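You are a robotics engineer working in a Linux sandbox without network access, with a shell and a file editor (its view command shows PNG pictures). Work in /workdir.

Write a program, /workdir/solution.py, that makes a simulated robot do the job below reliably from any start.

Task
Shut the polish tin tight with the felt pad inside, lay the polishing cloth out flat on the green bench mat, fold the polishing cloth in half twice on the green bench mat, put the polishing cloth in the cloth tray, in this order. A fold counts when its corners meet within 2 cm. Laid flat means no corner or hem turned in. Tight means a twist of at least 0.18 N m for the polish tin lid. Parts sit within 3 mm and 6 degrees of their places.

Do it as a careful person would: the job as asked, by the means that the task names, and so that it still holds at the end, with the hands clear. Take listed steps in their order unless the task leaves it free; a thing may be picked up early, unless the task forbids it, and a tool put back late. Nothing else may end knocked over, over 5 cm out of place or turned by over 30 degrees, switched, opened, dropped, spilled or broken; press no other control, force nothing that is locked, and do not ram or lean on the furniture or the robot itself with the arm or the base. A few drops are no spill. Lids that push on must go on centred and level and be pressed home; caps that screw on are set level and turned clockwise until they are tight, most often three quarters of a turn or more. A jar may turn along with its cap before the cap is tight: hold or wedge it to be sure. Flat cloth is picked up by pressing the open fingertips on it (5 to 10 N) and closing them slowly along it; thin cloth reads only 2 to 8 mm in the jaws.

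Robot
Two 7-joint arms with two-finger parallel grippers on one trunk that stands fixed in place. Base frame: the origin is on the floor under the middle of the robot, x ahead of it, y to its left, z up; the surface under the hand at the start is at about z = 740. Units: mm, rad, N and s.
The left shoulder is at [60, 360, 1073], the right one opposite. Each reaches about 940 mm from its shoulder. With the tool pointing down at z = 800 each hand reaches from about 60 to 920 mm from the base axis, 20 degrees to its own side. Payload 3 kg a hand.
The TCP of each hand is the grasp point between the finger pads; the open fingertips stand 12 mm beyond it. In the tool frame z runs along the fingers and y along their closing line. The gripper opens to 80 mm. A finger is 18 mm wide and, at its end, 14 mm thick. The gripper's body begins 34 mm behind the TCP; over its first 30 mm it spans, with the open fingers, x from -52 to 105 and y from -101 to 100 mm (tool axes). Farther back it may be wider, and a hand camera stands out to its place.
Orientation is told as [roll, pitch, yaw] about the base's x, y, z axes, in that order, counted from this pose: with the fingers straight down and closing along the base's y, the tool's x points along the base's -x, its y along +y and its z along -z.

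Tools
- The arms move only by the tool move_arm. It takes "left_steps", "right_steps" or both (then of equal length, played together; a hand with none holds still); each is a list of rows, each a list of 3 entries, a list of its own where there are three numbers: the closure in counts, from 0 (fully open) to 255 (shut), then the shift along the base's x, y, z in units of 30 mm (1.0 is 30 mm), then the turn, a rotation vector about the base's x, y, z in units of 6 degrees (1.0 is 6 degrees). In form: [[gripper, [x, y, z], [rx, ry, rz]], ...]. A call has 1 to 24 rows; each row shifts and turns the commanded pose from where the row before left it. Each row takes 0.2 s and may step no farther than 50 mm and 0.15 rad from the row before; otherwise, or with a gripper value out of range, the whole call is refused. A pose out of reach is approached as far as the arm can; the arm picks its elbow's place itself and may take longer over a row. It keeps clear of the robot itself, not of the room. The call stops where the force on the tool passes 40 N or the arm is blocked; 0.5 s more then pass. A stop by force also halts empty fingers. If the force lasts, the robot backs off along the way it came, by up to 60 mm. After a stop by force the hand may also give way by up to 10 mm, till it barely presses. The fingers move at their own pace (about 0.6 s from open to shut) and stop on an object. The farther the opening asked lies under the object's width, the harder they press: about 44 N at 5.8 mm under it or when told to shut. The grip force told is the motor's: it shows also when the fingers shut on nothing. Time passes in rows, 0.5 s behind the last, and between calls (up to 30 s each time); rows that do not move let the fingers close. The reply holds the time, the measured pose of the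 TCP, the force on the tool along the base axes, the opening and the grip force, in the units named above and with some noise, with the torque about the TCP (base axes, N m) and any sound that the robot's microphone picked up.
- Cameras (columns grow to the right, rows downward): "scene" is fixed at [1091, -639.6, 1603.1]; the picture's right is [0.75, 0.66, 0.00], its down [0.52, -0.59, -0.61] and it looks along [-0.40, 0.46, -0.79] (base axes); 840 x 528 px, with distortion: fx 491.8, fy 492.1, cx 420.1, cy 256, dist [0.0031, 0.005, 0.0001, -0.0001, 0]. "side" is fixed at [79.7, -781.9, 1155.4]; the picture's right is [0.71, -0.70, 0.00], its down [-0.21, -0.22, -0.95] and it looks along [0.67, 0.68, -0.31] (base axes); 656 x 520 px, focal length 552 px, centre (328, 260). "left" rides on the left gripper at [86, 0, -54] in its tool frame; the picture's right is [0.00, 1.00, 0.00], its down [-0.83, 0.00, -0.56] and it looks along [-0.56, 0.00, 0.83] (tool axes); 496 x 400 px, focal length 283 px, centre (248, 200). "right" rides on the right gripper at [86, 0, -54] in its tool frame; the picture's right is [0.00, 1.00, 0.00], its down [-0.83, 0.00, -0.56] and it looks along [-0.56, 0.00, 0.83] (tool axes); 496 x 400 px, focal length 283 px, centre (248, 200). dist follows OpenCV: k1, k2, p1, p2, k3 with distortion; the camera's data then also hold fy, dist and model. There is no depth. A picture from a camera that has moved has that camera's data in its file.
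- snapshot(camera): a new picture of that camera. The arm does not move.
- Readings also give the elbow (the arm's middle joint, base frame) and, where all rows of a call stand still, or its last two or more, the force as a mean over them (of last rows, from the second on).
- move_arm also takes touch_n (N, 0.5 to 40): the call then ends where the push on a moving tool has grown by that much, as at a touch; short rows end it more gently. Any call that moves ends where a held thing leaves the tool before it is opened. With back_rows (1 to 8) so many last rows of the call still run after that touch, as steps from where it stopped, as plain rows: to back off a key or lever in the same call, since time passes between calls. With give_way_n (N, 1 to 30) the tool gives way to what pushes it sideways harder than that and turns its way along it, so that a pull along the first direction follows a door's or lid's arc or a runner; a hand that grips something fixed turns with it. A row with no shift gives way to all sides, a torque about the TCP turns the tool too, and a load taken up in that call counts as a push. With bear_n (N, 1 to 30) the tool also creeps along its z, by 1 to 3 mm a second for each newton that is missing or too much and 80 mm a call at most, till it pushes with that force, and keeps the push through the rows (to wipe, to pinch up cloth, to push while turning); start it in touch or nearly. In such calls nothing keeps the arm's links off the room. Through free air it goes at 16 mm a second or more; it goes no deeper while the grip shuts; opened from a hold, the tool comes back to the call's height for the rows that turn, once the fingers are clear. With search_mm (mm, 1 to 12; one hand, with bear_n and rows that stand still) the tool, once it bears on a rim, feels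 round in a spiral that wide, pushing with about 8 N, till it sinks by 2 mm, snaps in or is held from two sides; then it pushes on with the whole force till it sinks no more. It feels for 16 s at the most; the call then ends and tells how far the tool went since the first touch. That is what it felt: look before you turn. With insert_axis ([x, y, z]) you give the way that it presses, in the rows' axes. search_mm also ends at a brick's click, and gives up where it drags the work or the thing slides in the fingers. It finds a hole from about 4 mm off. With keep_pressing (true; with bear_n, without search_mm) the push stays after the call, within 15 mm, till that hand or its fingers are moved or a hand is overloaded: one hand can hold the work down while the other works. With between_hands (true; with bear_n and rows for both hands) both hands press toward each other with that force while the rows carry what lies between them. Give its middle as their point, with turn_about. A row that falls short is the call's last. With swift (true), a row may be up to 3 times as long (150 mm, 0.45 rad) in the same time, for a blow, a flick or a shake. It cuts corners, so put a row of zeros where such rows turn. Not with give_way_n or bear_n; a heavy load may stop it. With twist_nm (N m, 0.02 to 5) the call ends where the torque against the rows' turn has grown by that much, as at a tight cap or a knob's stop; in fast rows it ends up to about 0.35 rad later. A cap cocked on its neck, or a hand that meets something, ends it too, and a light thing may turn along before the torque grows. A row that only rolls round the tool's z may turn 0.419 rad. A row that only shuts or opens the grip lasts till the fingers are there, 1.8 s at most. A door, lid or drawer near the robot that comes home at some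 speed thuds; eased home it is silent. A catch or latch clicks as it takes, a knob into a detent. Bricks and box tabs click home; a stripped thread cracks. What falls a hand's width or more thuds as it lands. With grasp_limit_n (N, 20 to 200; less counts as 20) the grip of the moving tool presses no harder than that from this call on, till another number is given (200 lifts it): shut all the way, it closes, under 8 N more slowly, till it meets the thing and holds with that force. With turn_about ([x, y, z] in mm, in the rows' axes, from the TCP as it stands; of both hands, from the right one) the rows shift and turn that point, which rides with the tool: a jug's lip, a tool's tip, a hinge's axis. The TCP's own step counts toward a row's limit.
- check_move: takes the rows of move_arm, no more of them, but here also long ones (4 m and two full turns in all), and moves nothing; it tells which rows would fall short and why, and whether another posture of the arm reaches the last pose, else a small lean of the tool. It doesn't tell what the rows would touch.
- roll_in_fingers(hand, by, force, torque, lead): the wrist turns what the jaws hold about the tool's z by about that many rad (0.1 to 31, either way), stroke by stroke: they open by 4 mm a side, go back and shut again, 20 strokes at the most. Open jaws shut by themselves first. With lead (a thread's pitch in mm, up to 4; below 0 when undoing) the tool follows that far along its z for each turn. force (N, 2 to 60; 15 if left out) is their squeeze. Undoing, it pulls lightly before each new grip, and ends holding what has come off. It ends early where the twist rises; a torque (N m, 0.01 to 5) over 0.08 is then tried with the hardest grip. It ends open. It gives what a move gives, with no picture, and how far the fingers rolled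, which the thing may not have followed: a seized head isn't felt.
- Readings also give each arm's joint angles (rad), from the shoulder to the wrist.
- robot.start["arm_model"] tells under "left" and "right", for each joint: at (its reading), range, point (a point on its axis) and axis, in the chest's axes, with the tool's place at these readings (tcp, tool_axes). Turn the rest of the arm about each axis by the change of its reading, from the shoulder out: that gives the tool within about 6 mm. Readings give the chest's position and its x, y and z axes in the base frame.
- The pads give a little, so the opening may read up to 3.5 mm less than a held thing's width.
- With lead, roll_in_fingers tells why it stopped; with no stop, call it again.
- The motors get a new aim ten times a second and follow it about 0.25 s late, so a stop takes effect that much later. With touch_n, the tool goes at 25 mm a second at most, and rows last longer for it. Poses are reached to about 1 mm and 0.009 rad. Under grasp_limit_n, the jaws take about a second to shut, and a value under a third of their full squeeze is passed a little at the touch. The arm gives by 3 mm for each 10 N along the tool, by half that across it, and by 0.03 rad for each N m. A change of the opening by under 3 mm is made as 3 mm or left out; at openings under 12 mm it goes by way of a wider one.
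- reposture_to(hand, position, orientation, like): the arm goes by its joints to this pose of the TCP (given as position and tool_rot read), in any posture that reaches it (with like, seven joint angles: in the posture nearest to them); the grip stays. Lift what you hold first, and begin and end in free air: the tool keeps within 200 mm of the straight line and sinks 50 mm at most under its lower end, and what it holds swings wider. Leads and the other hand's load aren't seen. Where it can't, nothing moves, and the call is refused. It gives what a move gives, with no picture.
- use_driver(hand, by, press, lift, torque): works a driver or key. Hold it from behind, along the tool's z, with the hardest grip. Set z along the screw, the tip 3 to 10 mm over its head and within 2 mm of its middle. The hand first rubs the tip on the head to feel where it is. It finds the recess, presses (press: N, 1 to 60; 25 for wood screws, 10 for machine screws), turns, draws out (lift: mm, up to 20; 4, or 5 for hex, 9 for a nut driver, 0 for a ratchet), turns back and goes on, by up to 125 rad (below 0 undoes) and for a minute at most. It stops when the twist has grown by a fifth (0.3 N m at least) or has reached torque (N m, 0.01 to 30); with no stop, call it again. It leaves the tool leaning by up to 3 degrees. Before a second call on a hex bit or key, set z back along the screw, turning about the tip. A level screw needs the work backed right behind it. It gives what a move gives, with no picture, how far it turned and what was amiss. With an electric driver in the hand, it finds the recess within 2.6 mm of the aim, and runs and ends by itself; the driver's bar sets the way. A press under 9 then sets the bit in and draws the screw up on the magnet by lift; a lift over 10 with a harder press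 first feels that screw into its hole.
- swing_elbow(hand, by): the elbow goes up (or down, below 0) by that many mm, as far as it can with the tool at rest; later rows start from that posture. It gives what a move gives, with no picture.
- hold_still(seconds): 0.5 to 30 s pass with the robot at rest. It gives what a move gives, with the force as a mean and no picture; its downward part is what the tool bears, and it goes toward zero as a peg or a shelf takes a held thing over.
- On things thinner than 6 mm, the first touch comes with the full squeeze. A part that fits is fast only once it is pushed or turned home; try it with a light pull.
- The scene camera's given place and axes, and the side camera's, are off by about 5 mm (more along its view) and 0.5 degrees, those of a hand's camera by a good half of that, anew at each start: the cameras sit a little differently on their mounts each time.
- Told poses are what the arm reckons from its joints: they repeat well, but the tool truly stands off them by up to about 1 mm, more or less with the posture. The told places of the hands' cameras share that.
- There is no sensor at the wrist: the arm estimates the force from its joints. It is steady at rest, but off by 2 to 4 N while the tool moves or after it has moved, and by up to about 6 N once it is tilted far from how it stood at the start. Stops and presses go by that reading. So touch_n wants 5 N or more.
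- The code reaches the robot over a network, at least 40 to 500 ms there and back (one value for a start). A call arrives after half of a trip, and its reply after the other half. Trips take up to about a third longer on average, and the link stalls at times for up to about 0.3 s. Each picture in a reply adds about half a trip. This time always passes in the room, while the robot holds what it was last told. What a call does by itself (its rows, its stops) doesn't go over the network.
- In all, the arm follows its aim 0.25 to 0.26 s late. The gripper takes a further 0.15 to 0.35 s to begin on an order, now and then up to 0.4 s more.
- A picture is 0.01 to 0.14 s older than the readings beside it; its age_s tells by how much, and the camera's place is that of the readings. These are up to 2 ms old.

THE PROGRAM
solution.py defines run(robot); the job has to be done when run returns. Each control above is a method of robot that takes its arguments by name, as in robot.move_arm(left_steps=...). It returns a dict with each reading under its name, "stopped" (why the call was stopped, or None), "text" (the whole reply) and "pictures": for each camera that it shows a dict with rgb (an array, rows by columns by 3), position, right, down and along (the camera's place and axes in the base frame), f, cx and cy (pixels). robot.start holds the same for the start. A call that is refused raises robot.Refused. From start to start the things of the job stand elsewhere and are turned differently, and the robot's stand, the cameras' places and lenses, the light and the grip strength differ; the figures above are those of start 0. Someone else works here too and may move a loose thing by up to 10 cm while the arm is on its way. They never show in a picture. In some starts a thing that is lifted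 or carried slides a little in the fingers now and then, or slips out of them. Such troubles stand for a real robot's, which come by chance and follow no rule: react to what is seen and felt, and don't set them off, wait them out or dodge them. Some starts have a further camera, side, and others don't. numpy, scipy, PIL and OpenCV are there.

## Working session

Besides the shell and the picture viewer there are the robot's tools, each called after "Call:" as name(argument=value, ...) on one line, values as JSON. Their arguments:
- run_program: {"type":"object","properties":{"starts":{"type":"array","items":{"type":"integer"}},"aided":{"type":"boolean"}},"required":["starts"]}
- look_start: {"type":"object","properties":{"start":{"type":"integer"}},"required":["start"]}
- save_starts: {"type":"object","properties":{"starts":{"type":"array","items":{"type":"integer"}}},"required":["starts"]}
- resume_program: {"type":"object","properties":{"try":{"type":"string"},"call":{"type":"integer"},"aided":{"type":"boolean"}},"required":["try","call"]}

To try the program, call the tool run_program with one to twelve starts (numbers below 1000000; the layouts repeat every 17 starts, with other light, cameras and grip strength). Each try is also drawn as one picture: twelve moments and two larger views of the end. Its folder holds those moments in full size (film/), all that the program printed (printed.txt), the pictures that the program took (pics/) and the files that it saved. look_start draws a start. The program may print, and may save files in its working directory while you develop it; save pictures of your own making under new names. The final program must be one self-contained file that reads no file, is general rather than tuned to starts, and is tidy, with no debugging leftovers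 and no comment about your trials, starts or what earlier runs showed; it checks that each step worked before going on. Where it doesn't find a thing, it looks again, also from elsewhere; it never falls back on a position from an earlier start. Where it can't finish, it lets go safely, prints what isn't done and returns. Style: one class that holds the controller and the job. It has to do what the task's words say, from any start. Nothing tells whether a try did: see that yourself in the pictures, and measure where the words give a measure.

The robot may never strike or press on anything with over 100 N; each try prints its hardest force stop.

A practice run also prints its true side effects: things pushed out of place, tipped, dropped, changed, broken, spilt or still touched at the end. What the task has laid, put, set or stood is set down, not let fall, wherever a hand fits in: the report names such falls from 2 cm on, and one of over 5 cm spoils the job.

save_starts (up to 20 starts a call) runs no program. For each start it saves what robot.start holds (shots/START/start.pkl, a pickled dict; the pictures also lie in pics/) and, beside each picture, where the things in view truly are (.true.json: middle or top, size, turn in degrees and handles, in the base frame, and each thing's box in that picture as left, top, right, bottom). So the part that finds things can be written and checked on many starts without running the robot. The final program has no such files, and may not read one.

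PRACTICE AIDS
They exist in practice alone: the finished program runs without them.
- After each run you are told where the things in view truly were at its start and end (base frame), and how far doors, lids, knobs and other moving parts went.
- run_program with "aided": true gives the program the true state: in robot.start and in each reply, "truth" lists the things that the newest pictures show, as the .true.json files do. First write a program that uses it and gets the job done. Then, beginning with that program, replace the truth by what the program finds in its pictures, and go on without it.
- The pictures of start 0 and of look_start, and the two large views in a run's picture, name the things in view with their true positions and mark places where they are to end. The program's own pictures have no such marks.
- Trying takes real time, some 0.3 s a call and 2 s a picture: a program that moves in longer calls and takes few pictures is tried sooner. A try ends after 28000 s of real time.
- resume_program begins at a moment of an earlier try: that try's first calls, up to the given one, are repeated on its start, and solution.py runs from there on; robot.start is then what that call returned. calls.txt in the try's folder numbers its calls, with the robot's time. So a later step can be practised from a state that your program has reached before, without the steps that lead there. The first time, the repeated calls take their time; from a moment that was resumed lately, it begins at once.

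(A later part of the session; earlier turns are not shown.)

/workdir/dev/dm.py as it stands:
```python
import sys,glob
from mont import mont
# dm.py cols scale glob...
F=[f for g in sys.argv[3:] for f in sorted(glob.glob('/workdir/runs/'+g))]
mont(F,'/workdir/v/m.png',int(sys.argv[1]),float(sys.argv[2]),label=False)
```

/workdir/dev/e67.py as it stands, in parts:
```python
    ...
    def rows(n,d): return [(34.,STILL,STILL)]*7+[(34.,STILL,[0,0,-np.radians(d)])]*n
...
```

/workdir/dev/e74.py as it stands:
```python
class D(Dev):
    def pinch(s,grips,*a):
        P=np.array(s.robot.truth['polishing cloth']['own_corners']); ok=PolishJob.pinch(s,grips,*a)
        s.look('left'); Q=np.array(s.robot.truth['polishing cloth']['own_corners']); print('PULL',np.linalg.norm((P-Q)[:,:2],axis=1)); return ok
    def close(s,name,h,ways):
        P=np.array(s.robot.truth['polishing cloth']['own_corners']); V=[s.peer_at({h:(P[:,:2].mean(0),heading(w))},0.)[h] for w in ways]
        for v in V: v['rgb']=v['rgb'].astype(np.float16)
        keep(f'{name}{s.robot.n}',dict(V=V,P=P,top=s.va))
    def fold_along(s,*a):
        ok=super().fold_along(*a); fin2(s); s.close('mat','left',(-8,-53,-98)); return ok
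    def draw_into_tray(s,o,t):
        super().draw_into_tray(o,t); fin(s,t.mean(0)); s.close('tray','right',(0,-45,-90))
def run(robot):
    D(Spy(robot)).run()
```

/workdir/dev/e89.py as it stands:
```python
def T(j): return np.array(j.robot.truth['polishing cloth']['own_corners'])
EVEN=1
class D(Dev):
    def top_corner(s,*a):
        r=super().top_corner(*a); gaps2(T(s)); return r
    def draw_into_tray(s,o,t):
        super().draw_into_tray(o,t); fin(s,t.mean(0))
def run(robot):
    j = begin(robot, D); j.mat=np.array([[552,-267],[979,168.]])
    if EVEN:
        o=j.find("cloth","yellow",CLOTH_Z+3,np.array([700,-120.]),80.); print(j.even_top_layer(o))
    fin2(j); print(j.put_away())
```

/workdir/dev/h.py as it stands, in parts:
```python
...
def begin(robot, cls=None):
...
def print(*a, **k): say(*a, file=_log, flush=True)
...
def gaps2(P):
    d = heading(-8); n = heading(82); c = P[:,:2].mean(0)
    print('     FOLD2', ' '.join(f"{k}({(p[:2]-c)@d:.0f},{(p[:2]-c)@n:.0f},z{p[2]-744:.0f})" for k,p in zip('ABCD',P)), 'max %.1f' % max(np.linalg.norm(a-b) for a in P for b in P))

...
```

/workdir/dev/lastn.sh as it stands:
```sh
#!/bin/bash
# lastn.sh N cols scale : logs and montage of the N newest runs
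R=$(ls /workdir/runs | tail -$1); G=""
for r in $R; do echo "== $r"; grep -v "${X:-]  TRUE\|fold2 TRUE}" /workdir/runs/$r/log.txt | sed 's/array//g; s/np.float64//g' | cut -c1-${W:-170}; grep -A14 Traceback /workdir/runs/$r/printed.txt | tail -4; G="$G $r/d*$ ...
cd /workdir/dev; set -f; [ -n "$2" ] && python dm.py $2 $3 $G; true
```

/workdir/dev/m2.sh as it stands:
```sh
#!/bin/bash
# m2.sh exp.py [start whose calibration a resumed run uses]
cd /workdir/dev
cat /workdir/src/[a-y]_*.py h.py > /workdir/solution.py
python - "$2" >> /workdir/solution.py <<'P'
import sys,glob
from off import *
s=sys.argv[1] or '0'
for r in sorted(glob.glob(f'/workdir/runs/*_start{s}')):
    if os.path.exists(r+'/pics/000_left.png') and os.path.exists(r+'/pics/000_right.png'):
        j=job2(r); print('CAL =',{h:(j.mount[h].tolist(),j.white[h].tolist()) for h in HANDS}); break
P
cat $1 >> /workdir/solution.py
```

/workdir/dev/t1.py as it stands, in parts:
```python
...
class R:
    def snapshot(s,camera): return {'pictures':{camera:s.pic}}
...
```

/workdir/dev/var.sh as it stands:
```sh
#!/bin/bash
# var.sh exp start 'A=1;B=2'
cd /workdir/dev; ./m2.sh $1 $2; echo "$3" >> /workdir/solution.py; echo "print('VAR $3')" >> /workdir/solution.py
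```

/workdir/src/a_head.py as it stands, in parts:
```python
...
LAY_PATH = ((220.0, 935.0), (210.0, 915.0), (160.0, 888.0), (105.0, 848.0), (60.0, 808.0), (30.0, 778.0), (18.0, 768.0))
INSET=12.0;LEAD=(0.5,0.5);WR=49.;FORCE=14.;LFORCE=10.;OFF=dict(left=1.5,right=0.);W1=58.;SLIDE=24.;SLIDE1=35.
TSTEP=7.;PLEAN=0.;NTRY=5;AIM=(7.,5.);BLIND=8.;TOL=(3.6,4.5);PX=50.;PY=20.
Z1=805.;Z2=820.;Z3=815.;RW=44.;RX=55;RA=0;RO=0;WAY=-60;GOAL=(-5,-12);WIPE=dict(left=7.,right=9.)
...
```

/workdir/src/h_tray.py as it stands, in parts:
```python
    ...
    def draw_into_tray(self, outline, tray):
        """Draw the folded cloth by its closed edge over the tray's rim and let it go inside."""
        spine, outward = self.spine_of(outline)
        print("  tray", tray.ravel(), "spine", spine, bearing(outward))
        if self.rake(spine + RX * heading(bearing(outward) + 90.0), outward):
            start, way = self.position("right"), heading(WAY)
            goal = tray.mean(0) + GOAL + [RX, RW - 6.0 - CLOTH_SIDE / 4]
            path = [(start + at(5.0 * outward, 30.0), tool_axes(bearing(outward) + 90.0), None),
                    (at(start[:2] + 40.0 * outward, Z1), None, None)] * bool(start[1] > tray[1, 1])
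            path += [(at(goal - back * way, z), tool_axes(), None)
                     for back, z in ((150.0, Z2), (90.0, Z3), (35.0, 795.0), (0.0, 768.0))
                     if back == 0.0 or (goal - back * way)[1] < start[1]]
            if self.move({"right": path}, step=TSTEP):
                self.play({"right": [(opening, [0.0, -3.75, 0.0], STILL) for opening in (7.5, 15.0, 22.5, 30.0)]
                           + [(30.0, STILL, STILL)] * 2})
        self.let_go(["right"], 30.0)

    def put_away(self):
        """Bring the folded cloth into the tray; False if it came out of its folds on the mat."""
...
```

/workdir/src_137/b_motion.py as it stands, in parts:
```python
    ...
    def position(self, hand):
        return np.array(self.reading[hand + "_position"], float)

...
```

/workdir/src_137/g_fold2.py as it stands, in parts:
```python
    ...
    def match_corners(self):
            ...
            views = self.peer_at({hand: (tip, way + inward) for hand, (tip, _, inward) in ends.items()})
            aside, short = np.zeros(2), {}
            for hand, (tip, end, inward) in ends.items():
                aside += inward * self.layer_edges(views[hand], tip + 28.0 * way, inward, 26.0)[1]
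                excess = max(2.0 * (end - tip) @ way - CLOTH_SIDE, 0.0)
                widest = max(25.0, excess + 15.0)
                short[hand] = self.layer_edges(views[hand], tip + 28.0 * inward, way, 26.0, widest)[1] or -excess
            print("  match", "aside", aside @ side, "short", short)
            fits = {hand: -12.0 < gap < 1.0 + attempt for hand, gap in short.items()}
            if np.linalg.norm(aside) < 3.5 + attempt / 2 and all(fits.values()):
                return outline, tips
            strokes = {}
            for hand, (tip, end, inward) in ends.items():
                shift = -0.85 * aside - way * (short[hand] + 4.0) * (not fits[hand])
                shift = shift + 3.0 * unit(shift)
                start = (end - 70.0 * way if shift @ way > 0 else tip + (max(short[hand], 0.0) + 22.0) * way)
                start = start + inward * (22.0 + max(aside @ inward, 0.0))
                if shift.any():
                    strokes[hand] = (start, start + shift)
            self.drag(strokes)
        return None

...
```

Call:
resume_program(try="137_start84", call=181, aided=true)

```text
start 84: the program ran to its end; ended at 419 s after 33 calls; force stops 1, the hardest at 40 N; side effects: none; picture: runs/141_start84/film.png
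truly, at the start (base frame, mm): polish tin middle [696.0, 284.0, 760.0], turned -88.0 degrees; felt pad middle [760.0, 358.0, 746.0], turned -83.0 degrees; polish tin lid middle [804.0, 241.0, 746.0], turned -113.0 degrees; polishing cloth middle [765.0, -29.0, 759.0], its own corners [[660.0, 30.0, 745.0], [696.0, -147.0, 745.0], [853.0, -96.0, 745.0], [822.0, 88.0, 745.0]], 33% lying open; green bench mat top [765.0, -50.0, 744.0], turned -90.0 degrees; cloth tray top [765.0, -415.0, 744.0], turned -90.0 degrees
truly, at the end (base frame, mm): polish tin middle [713.0, 283.0, 760.0], turned -102.0 degrees; felt pad middle [716.0, 283.0, 773.0], turned -97.0 degrees; polish tin lid middle [713.0, 283.0, 776.0], turned -132.0 degrees; polishing cloth middle [762.0, -409.0, 749.0], its own corners [[683.0, -324.0, 750.0], [684.0, -324.0, 745.0], [695.0, -324.0, 747.0], [693.0, -318.0, 748.0]], 26% lying open; green bench mat top [765.0, -50.0, 744.0], turned -90.0 degrees; cloth tray top [765.0, -415.0, 744.0], turned -90.0 degrees; cloth tray middle [765.0, -415.0, 755.0], turned -90.0 degrees
```

```bash
cd /workdir/dev; ./var.sh e89.py 91 'X=1'
```

```text
(no output)
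```

Call:
resume_program(try="137_start91", call=203, aided=true)

```text
start 91: the program ran to its end; ended at 438 s after 33 calls; force stops 1, the hardest at 40 N; side effects: none; picture: runs/142_start91/film.png
truly, at the start (base frame, mm): polish tin middle [665.0, 236.0, 760.0], turned -109.0 degrees; felt pad middle [769.0, 316.0, 746.0], turned -82.0 degrees; polish tin lid middle [804.0, 225.0, 746.0], turned -89.0 degrees; polishing cloth middle [765.0, -29.0, 759.0], its own corners [[660.0, 30.0, 745.0], [696.0, -147.0, 745.0], [853.0, -96.0, 745.0], [822.0, 88.0, 745.0]], 33% lying open; green bench mat top [765.0, -50.0, 744.0], turned -90.0 degrees; cloth tray top [765.0, -415.0, 744.0], turned -90.0 degrees; cloth tray middle [765.0, -415.0, 755.0], turned -90.0 degrees
truly, at the end (base frame, mm): polish tin middle [677.0, 230.0, 760.0], turned -119.0 degrees; felt pad middle [677.0, 228.0, 773.0], turned -92.0 degrees; polish tin lid middle [677.0, 230.0, 776.0], turned -106.0 degrees; polishing cloth middle [763.0, -409.0, 750.0], its own corners [[686.0, -330.0, 751.0], [687.0, -317.0, 747.0], [709.0, -312.0, 747.0], [709.0, -310.0, 748.0]], 26% lying open; green bench mat top [765.0, -50.0, 744.0], turned -90.0 degrees; cloth tray top [765.0, -415.0, 744.0], turned -90.0 degrees; cloth tray middle [765.0, -415.0, 755.0], turned -90.0 degrees
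```

```bash
cd /workdir; X='rect\|tray \|VAR' dev/lastn.sh 3 6 1
```

```text
== 140_start82
     FOLD2 A(-10,1,z6) B(4,-2,z1) C(7,-0,z2) D(-1,1,z4) max 17.9
  top gap [0.5 1.1] miss [8.  3.9]
     FOLD2 A(-6,4,z6) B(-1,-4,z2) C(5,-2,z2) D(2,2,z4) max 13.4
  top gap [0.8 0.8] miss [8.  4.2]
     FOLD2 A(-0,8,z6) B(-5,-7,z2) C(3,-3,z3) D(2,2,z4) max 16.2
  top gap [9.2 0.7] miss [-2.2  4.3]
True
  [16 t=346.1]  TRUE (626,-34,6) (619,-48,2) (628,-45,3) (627,-40,4) open 0.26 top 775.0
     FOLD2 A(-0,8,z6) B(-5,-7,z2) C(3,-3,z3) D(2,2,z4) max 16.2
  raked 7.3 [ 744.7 -191.4  763.6]
  [32 t=378.9]  TRUE (698,-326,6) (695,-336,2) (705,-333,3) (704,-327,4) open 0.25 top 777.0
     FOLD2 A(-3,4,z6) B(-5,-6,z2) C(5,-2,z3) D(3,4,z4) max 12.9
True
== 141_start84
     FOLD2 A(-11,2,z5) B(-0,-2,z1) C(10,-3,z3) D(0,3,z3) max 21.6
  top gap [0.2 2.8] miss [8.  2.2]
     FOLD2 A(-4,5,z6) B(-4,-4,z1) C(7,-4,z3) D(0,3,z4) max 15.2
  top gap [3.5 1. ] miss [3.5 4. ]
True
  [11 t=372.4]  TRUE (627,-30,6) (626,-39,1) (637,-41,3) (631,-33,4) open 0.26 top 774.0
     FOLD2 A(-4,5,z6) B(-4,-4,z1) C(7,-4,z3) D(0,3,z4) max 15.2
  raked 4.3 [ 746.2 -187.   759.5]
  [27 t=411.1]  TRUE (683,-324,6) (684,-324,1) (695,-324,3) (693,-318,4) open 0.26 top 780.0
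     FOLD2 A(-5,-2,z6) B(-4,-2,z1) C(6,-1,z3) D(4,5,z4) max 12.4
True
== 142_start91
     FOLD2 A(-9,2,z6) B(-6,-5,z2) C(8,0,z3) D(6,3,z4) max 16.8
  top gap [0.2 2.2] miss [8.  2.8]
     FOLD2 A(-6,4,z5) B(-12,-8,z2) C(10,0,z2) D(8,3,z4) max 23.5
  top gap [9.  1.1] miss [-2.   3.9]
True
  [11 t=395.9]  TRUE (627,-31,5) (619,-42,2) (642,-37,2) (641,-34,4) open 0.25 top 779.0
     FOLD2 A(-6,4,z5) B(-12,-8,z2) C(10,0,z2) D(8,3,z4) max 23.5
  raked 11.4 [ 748.4 -190.7  759.4]
  [27 t=431.6]  TRUE (686,-330,7) (687,-317,3) (709,-312,3) (709,-310,4) open 0.26 top 777.0
     FOLD2 A(-10,-14,z7) B(-11,-1,z3) C(10,7,z3) D(10,9,z4) max 30.6
True
```

View /workdir/v/m.png

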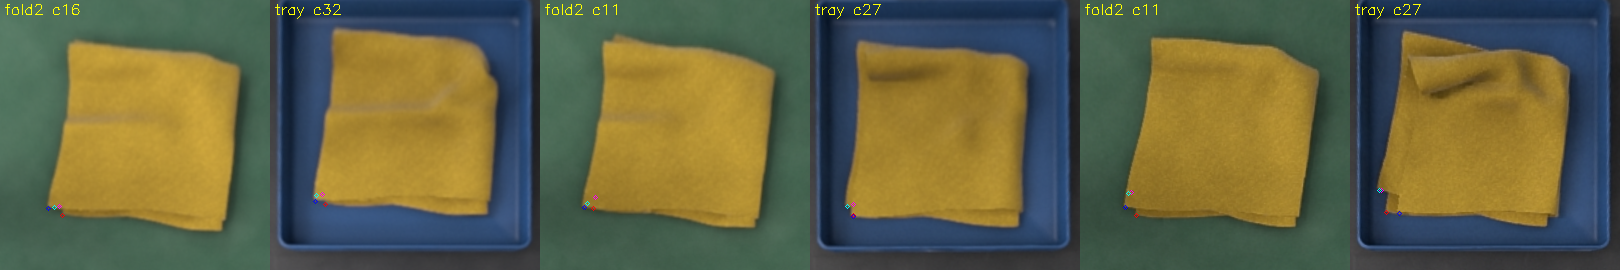

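```bash
cd /workdir/dev; cat > tab.py <<'E'
import sys,glob,re,numpy as np
np.set_printoptions(precision=0,suppress=True,linewidth=200,formatter={'float':lambda v:f'{v:4.0f}'})
R=[]
for n in sys.argv[1:]:
  for f in sorted(glob.glob(f'/workdir/runs/{n}_*/log.txt')):
    L=open(f).read().split('\n')
    def c(l): return np.array([[float(a),float(b)] for a,b in re.findall(r'[ABCD]\((-?\d+),(-?\d+),',l)])
    try:
        tb=[l for l in L if 'T-B' in l]; t0=np.array(re.findall(r'-?\d+\.\d*',tb[0]),float); t=np.array(re.findall(r'-?\d+\.\d*',tb[-1]),float)
        h=c([l for l in L if 'HANG' in l][-1]); F=[c(l) for l in L if 'FOLD2' in l]; m=F[0]; e=F[-1]
    except IndexError: continue
    g=lambda p:[p[0,0]-p[3,0],p[1,0]-p[2,0],p[3,0]-p[2,0]]; y=lambda p:[p[0,1]-p[3,1],p[1,1]-p[2,1],p[3,1]-p[2,1]]
    r=np.r_[t0[0],t0[2],t[0],t[2],g(h),g(m),y(m),g(e),y(e)]; R.append(r)
    print(f.split('/')[3][4:],r[:2],r[2:4],'hang',r[4:7],'mat',r[7:10],r[10:13],'tray',r[13:16],r[16:19])
for r in (np.mean(R,0),np.std(R,0)): print('       ',r[:2],r[2:4],'hang',r[4:7],'mat',r[7:10],r[10:13],'tray',r[13:16],r[16:19])
E
echo "cols: AD BC DC"; python tab.py 137; python tab.py 136
```

```text
cols: AD BC DC
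start82 [  -5   -8] [  -5   -7] hang [  -5   -5   -6] mat [  -9   -3   -8] [   0   -2    1] tray [ -19   -5   -8] [ -24    0    0]
start83 [  -4   -8] [  -4   -7] hang [  -4   -6   -7] mat [  -6   -8   -7] [   0   -5    2] tray [ -11  -11   -5] [  -9   -1    1]
start84 [  -5   -6] [  -4   -5] hang [ -10   -4   -6] mat [ -11  -10  -10] [  -1    1    6] tray [ -17  -10   -4] [ -13   -1    3]
start85 [  -5   -9] [  -4   -8] hang [ -15  -11  -17] mat [ -14  -16  -13] [  -3   -7    5] tray [ -16  -19   -4] [  -3   -8    2]
start86 [  -6   -4] [  -7   -2] hang [  -5   -1   -6] mat [  -7   -9  -10] [   1   -4   -2] tray [ -13  -11   -6] [ -10   -3    0]
start87 [  -5   -7] [  -6   -5] hang [  -5   -3   -3] mat [  -5   -9   -1] [   0  -12   -2] tray [  -2   -8    5] [  -4  -14   -1]
start88 [  -4   -3] [  -5   -6] hang [  -4   -4  -10] mat [  -9   -8  -10] [  -1    1    4] tray [  -5  -11   -6] [ -15    0    4]
start89 [  -4   -5] [  -4   -4] hang [  -3   -5  -15] mat [  -6  -11  -10] [  -2   -4    5] tray [  -9  -10   -7] [   1   -3    5]
start90 [  -4   -4] [  -4   -4] hang [  -4   -6   -8] mat [  -8  -12  -12] [   1   -4    2] tray [ -10  -15   -6] [  -3   -2    2]
start91 [  -5   -4] [  -6   -4] hang [ -15   -3   -3] mat [ -15  -14   -2] [  -1   -5    3] tray [ -19  -14   -2] [ -20   -1    2]
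start92 [  -4   -5] [  -7   -5] hang [  -9   -3   -2] mat [ -11   -4   -2] [   0   -2    5] tray [ -14   -8   -1] [  -9    0    4]
start93 [  -5   -8] [  -8   -7] hang [  -2  -11  -14] mat [  -4  -13   -7] [  -2   -6    8] tray [  -7  -16   -4] [  -9   -2    6]
        [  -5   -6] [  -5   -5] hang [  -7   -5   -8] mat [  -9  -10   -8] [  -1   -4    3] tray [ -12  -12   -4] [ -10   -3    2]
        [   0    2] [   1    2] hang [   4    3    5] mat [   3    4    4] [   1    3    3] tray [   5    4    3] [   7    4    2]
start70 [  -4   -4] [   2    1] hang [   0   23   10] mat [  -1   13    4] [  -4   -2   -1] tray [  -8    8    8] [ -12   -1   -1]
start71 [  -6   -7] [   3    1] hang [   2   18   -8] mat [  -4   10  -11] [   1    1    1] tray [  -7    7  -12] [  -2   -1    2]
start72 [  -5   -7] [   2    3] hang [  19    0    4] mat [  12   -2    1] [   3  -31    0] tray [  10  -12    3] [ -13  -29  -13]
start73 [  -3   -5] [  -1   -1] hang [  -5    0   -1] mat [  -8   -4   -2] [   0   -6    5] tray [  -7   -6   -1] [  -2   -4    3]
start74 [  -3   -6] [   0    4] hang [   5   11   -2] mat [   5    9   -9] [   6  -10   -6] tray [  -1    4    8] [  -1   -9   -1]
start75 [  -2  -44] [  -1    1] hang [   5    3   -4] mat [  -6    2   -8] [   0   -9   -3] tray [  -8    2   -5] [ -16   -4    0]
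start76 [  -4   -7] [  -2    2] hang [  -3   -1  -16] mat [  -3   -5  -20] [   3   -2    1] tray [  -7   -5  -18] [   1   -2    0]
start77 [  -3   -4] [  -1    1] hang [   5   20   -1] mat [   0   16   -6] [   3    3    3] tray [  -8    8   -0] [  -1    3    1]
start78 [  -5   -4] [  -1   -0] hang [   6    3   -4] mat [  11    1   -4] [   6   -9   -4] tray [  10    0    7] [  -3  -10   -6]
start79 [  -4   -6] [  -1    4] hang [   6    6    0] mat [  12    1   -5] [   4   -8    0] tray [   9    0   -5] [  -1   -1    1]
start80 [  -6   -5] [   2    4] hang [   3   14    6] mat [ -10   12    3] [   3   -1   -1] tray [  -8    8    0] [  -2    2    2]
start81 [  -2   -6] [   1    3] hang [   0   15  -10] mat [   0   15   -3] [  -1   -3    0] tray [  -3    9   -1] [ -21   -6   -3]
        [  -4   -9] [   0    2] hang [   4    9   -2] mat [   1    6   -5] [   2   -6   -0] tray [  -2    2   -1] [  -6   -5   -1]
        [   1   11] [   2    2] hang [   6    8    7] mat [   7    7    6] [   3    8    3] tray [   7    6    8] [   7    8    4]
```

```bash
cd /workdir/dev; cat > e88.py <<'E'
def T(j): return np.array(j.robot.truth['polishing cloth']['own_corners'])
def tr(j,name):
    p=j.robot.snapshot(camera='scene')['pictures']['scene']; pos=j.position('right')+[-40,70,0]; pos[2]=770; s=np.array([p['right'],p['down'],p['along']])@(pos-p['position']); u,v=(np.array([p['cx'],p['cy']])+p['f']*s[:2]/s[2]).astype(int)
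    cv2.imwrite(f'd{j.robot.n:03d}_{name}.png',cv2.resize(p['rgb'][max(v-57,0):v+57,u-76:u+76,::-1],(320,240),interpolation=cv2.INTER_CUBIC)); P=T(j); print(np.round(j.position('right')),P[2],end=''); gaps2(P)
class D(Dev):
    def rake(s,*a):
        ok=super().rake(*a); tr(s,'raked'); s.tracing=True; return ok
    tracing=False
    def play(s,rows,**k):
        if s.tracing:
            s.tracing=False; R=rows['right']; n=int(np.ceil(len(R)/13))
            for i in range(0,len(R),n):
                ok=super().play({'right':R[i:i+n]},**k); tr(s,'way')
            return ok
        return super().play(rows,**k)
    def draw_into_tray(s,o,t):
        super().draw_into_tray(o,t); tr(s,'end')
def run(robot):
    j = begin(robot, D); j.mat=np.array([[552,-267],[979,168.]]); print(j.put_away())
E
./var.sh e88.py 91 'X=1'
```

```text
(no output)
```

Call:
resume_program(try="137_start91", call=203, aided=true)

```text
start 91: the program ran to its end; ended at 424 s after 39 calls; force stops 0; side effects: none; picture: runs/143_start91/film.png
truly, at the start (base frame, mm): polish tin middle [665.0, 236.0, 760.0], turned -109.0 degrees; felt pad middle [769.0, 316.0, 746.0], turned -82.0 degrees; polish tin lid middle [804.0, 225.0, 746.0], turned -89.0 degrees; polishing cloth middle [765.0, -29.0, 759.0], its own corners [[660.0, 30.0, 745.0], [696.0, -147.0, 745.0], [853.0, -96.0, 745.0], [822.0, 88.0, 745.0]], 33% lying open; green bench mat top [765.0, -50.0, 744.0], turned -90.0 degrees; cloth tray top [765.0, -415.0, 744.0], turned -90.0 degrees; cloth tray middle [765.0, -415.0, 755.0], turned -90.0 degrees
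truly, at the end (base frame, mm): polish tin middle [677.0, 230.0, 760.0], turned -119.0 degrees; polish tin lid middle [677.0, 230.0, 776.0], turned -106.0 degrees; polishing cloth middle [765.0, -409.0, 749.0], its own corners [[691.0, -314.0, 750.0], [691.0, -319.0, 746.0], [706.0, -318.0, 747.0], [707.0, -315.0, 748.0]], 26% lying open; green bench mat top [765.0, -50.0, 744.0], turned -90.0 degrees; cloth tray top [765.0, -415.0, 744.0], turned -90.0 degrees; cloth tray middle [765.0, -415.0, 755.0], turned -90.0 degrees
```

```bash
cd /workdir; X='rect\|VAR' dev/lastn.sh 1 5 1
```

```text
== 143_start91
  tray [ 647. -533.  883. -298.] spine [ 685.9 -215.6] -96.64695457847343
  raked 3.6 [ 744.6 -190.   759.7]
[ 745. -190.  760.] [633. -39. 747.]
     FOLD2 A(-6,2,z6) B(-8,-5,z2) C(6,0,z3) D(8,2,z4) max 17.8
[ 743. -194.  788.] [635. -40. 747.]
     FOLD2 A(-6,2,z6) B(-8,-5,z2) C(6,0,z3) D(8,3,z4) max 17.8
[ 740. -224.  800.] [650. -62. 747.]
     FOLD2 A(-5,2,z5) B(-8,-3,z2) C(5,-0,z3) D(8,1,z4) max 17.2
[ 739. -256.  807.] [655. -94. 747.]
     FOLD2 A(-5,3,z5) B(-9,-4,z2) C(6,-0,z3) D(8,1,z4) max 18.2
[ 740. -290.  812.] [ 655. -131.  747.]
     FOLD2 A(-5,3,z5) B(-8,-3,z2) C(5,-1,z3) D(8,1,z4) max 17.2
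[ 740. -323.  816.] [ 654. -167.  747.]
     FOLD2 A(-5,3,z5) B(-8,-4,z2) C(5,-1,z3) D(8,2,z4) max 17.4
[ 746. -355.  817.] [ 655. -199.  747.]
     FOLD2 A(-6,3,z6) B(-9,-4,z2) C(6,-1,z3) D(9,2,z4) max 18.4
[ 762. -384.  815.] [ 667. -229.  746.]
     FOLD2 A(-6,2,z3) B(-8,-3,z1) C(6,-1,z2) D(8,1,z3) max 17.2
[ 778. -411.  806.] [ 681. -298.  790.]
     FOLD2 A(-5,-19,z55) B(-8,5,z45) C(6,7,z46) D(7,6,z52) max 29.2
[ 794. -438.  795.] [ 682. -301.  760.]
     FOLD2 A(-8,-0,z28) B(-8,-1,z12) C(7,1,z16) D(8,1,z23) max 19.4
[ 807. -460.  778.] [ 693. -310.  747.]
     FOLD2 A(-8,2,z6) B(-7,-4,z2) C(7,-0,z3) D(9,3,z4) max 17.8
[ 814. -474.  766.] [ 705. -317.  747.]
     FOLD2 A(-8,2,z6) B(-7,-4,z2) C(7,-1,z3) D(8,2,z4) max 16.6
[ 815. -488.  826.] [ 706. -318.  747.]
     FOLD2 A(-8,1,z6) B(-7,-4,z2) C(7,-0,z3) D(8,3,z4) max 16.6
True
```

View /workdir/v/m.png

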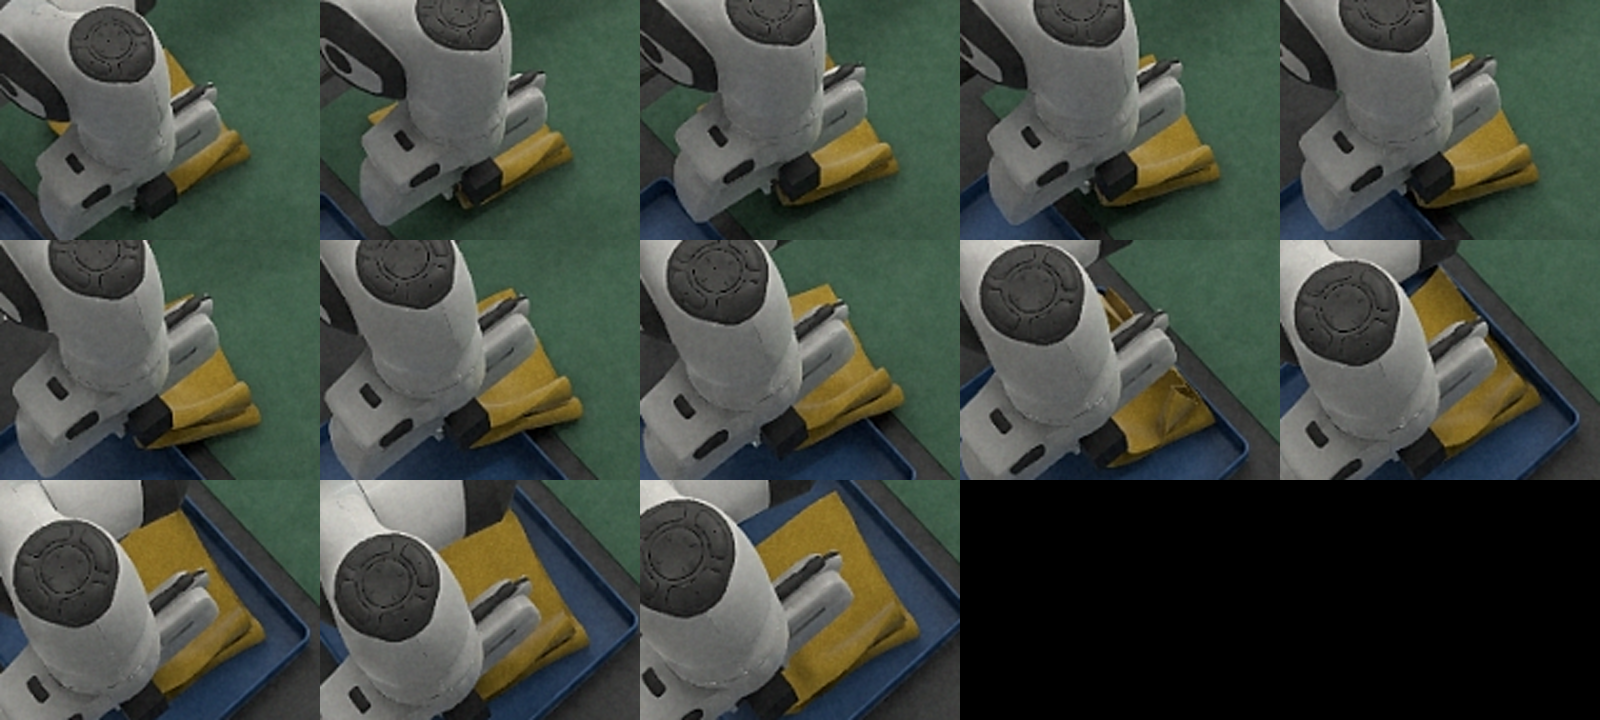

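```bash
cd /workdir; python - <<'E'
s=open('src/h_tray.py').read()
s=s.replace("((150.0, Z2), (90.0, Z3), (35.0, 795.0), (0.0, 768.0))","TPATH")
open('src/h_tray.py','w').write(s)
s=open('src/a_head.py').read()
s=s.replace("TSTEP=7.;","TPATH=((150.,820.),(90.,815.),(35.,795.),(0.,768.));TSTEP=7.;")
open('src/a_head.py','w').write(s)
E
cd dev; ./var.sh e88.py 91 'TPATH=((160.,815.),(125.,790.),(100.,772.),(0.,766.))'
```

```text
(no output)
```

Call:
resume_program(try="137_start91", call=203, aided=true)

```text
start 91: the program ran to its end; ended at 423 s after 39 calls; force stops 0; side effects: none; picture: runs/144_start91/film.png
truly, at the start (base frame, mm): polish tin middle [665.0, 236.0, 760.0], turned -109.0 degrees; felt pad middle [769.0, 316.0, 746.0], turned -82.0 degrees; polish tin lid middle [804.0, 225.0, 746.0], turned -89.0 degrees; polishing cloth middle [765.0, -29.0, 759.0], its own corners [[660.0, 30.0, 745.0], [696.0, -147.0, 745.0], [853.0, -96.0, 745.0], [822.0, 88.0, 745.0]], 33% lying open; green bench mat top [765.0, -50.0, 744.0], turned -90.0 degrees; cloth tray top [765.0, -415.0, 744.0], turned -90.0 degrees; cloth tray middle [765.0, -415.0, 755.0], turned -90.0 degrees
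truly, at the end (base frame, mm): polish tin middle [677.0, 230.0, 760.0], turned -119.0 degrees; polish tin lid middle [677.0, 230.0, 776.0], turned -106.0 degrees; polishing cloth middle [765.0, -410.0, 749.0], its own corners [[694.0, -315.0, 750.0], [687.0, -320.0, 746.0], [704.0, -319.0, 747.0], [709.0, -316.0, 748.0]], 26% lying open; green bench mat top [765.0, -50.0, 744.0], turned -90.0 degrees; cloth tray top [765.0, -415.0, 744.0], turned -90.0 degrees; cloth tray middle [765.0, -415.0, 755.0], turned -90.0 degrees
```

```bash
cd /workdir; X='rect\|VAR' dev/lastn.sh 1 5 1 | paste - - | cut -c1-150
```

```text
== 144_start91	  tray [ 647. -532.  883. -298.] spine [ 685.9 -215.5] -96.67952525431424
  raked 3.6 [ 744.8 -190.6  759.7]	[ 745. -191.  760.] [634. -39. 747.]
     FOLD2 A(-6,3,z5) B(-9,-5,z2) C(6,-0,z3) D(9,2,z3) max 18.7	[ 744. -195.  788.] [636. -40. 747.]
     FOLD2 A(-6,2,z5) B(-9,-5,z2) C(7,0,z3) D(8,2,z3) max 18.7	[ 740. -224.  801.] [649. -63. 747.]
     FOLD2 A(-6,3,z5) B(-9,-4,z2) C(6,-1,z3) D(9,2,z3) max 18.3	[ 739. -256.  806.] [654. -94. 747.]
     FOLD2 A(-6,4,z5) B(-10,-4,z2) C(6,-1,z3) D(9,2,z3) max 19.3	[ 737. -289.  809.] [ 653. -129.  747.]
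     FOLD2 A(-6,4,z5) B(-10,-4,z2) C(6,-1,z3) D(9,2,z3) max 19.3	[ 736. -322.  812.] [ 650. -164.  747.]
     FOLD2 A(-6,3,z5) B(-9,-4,z2) C(6,-1,z3) D(9,1,z3) max 18.3	[ 742. -348.  802.] [ 650. -186.  747.]
     FOLD2 A(-6,3,z5) B(-9,-4,z2) C(6,-0,z3) D(9,1,z3) max 19.3	[ 755. -370.  784.] [ 659. -211.  747.]
     FOLD2 A(-5,4,z5) B(-9,-4,z1) C(6,-1,z3) D(8,1,z3) max 18.4	[ 769. -392.  769.] [ 669. -238.  746.]
     FOLD2 A(-6,2,z2) B(-9,-3,z1) C(6,-1,z2) D(9,2,z2) max 19.3	[ 784. -422.  768.] [ 673. -274.  780.]
     FOLD2 A(-6,1,z42) B(-10,-3,z36) C(7,-1,z36) D(9,3,z38) max 20.3	[ 801. -451.  765.] [ 684. -301.  760.]
     FOLD2 A(-4,0,z28) B(-12,-2,z12) C(5,0,z16) D(11,1,z24) max 25.9	[ 814. -474.  764.] [ 699. -317.  747.]
     FOLD2 A(-4,2,z6) B(-11,-5,z2) C(5,-1,z3) D(11,4,z4) max 23.6	[ 815. -489.  823.] [ 704. -319.  747.]
     FOLD2 A(-5,2,z6) B(-11,-4,z2) C(6,-1,z3) D(10,3,z4) max 22.4	True
```

View /workdir/v/m.png

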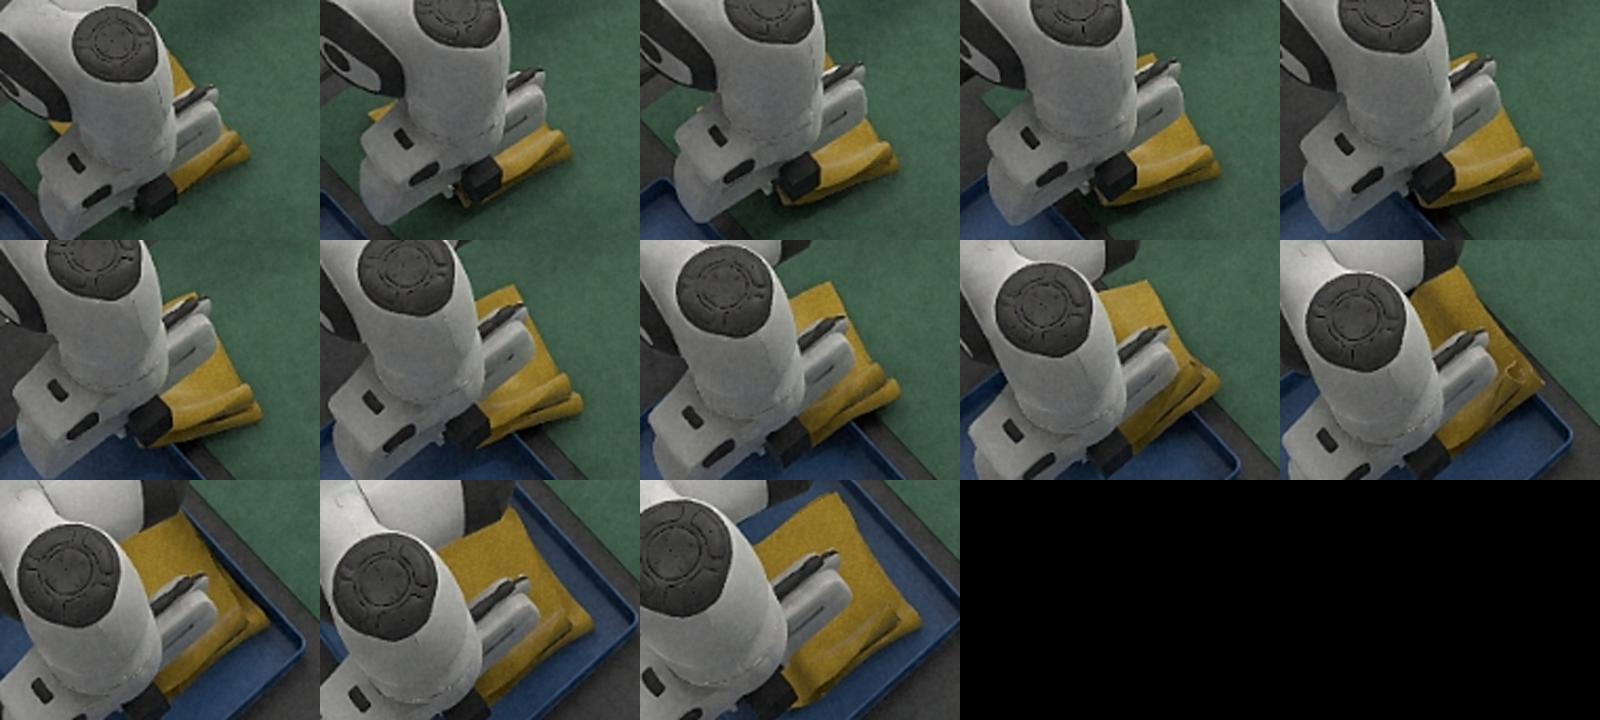

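```bash
cd /workdir; python - <<'E'
s=open('src/a_head.py').read()
s=s.replace("TPATH=((150.,820.),(90.,815.),(35.,795.),(0.,768.));TSTEP=7.;","TPATH=((160.,815.),(125.,790.),(100.,772.),(0.,766.));TSTEP=8.;")
s=s.replace("LEAD=(0.5,0.5)","LEAD=(0.5,3.)").replace("OFF=dict(left=1.5,right=0.)","OFF=dict(left=0.,right=-1.5)").replace("SLIDE=24.","SLIDE=14.")
open('src/a_head.py','w').write(s)
s=open('src/g_fold2.py').read()
s=s.replace("-12.0 < gap < 1.0 + attempt","-12.0 < gap < 3.5 + attempt / 2").replace("(short[hand] + 4.0)","(short[hand] + 2.0)")
open('src/g_fold2.py','w').write(s)
s=open('dev/e74.py').read()
s=s.replace("(-8,-53,-98)","(-53,)").replace("(0,-45,-90)","(-45,)")
open('dev/e74.py','w').write(s)
E
cd dev; ./var.sh e74.py 0 'X=1'
```

```text
(no output)
```

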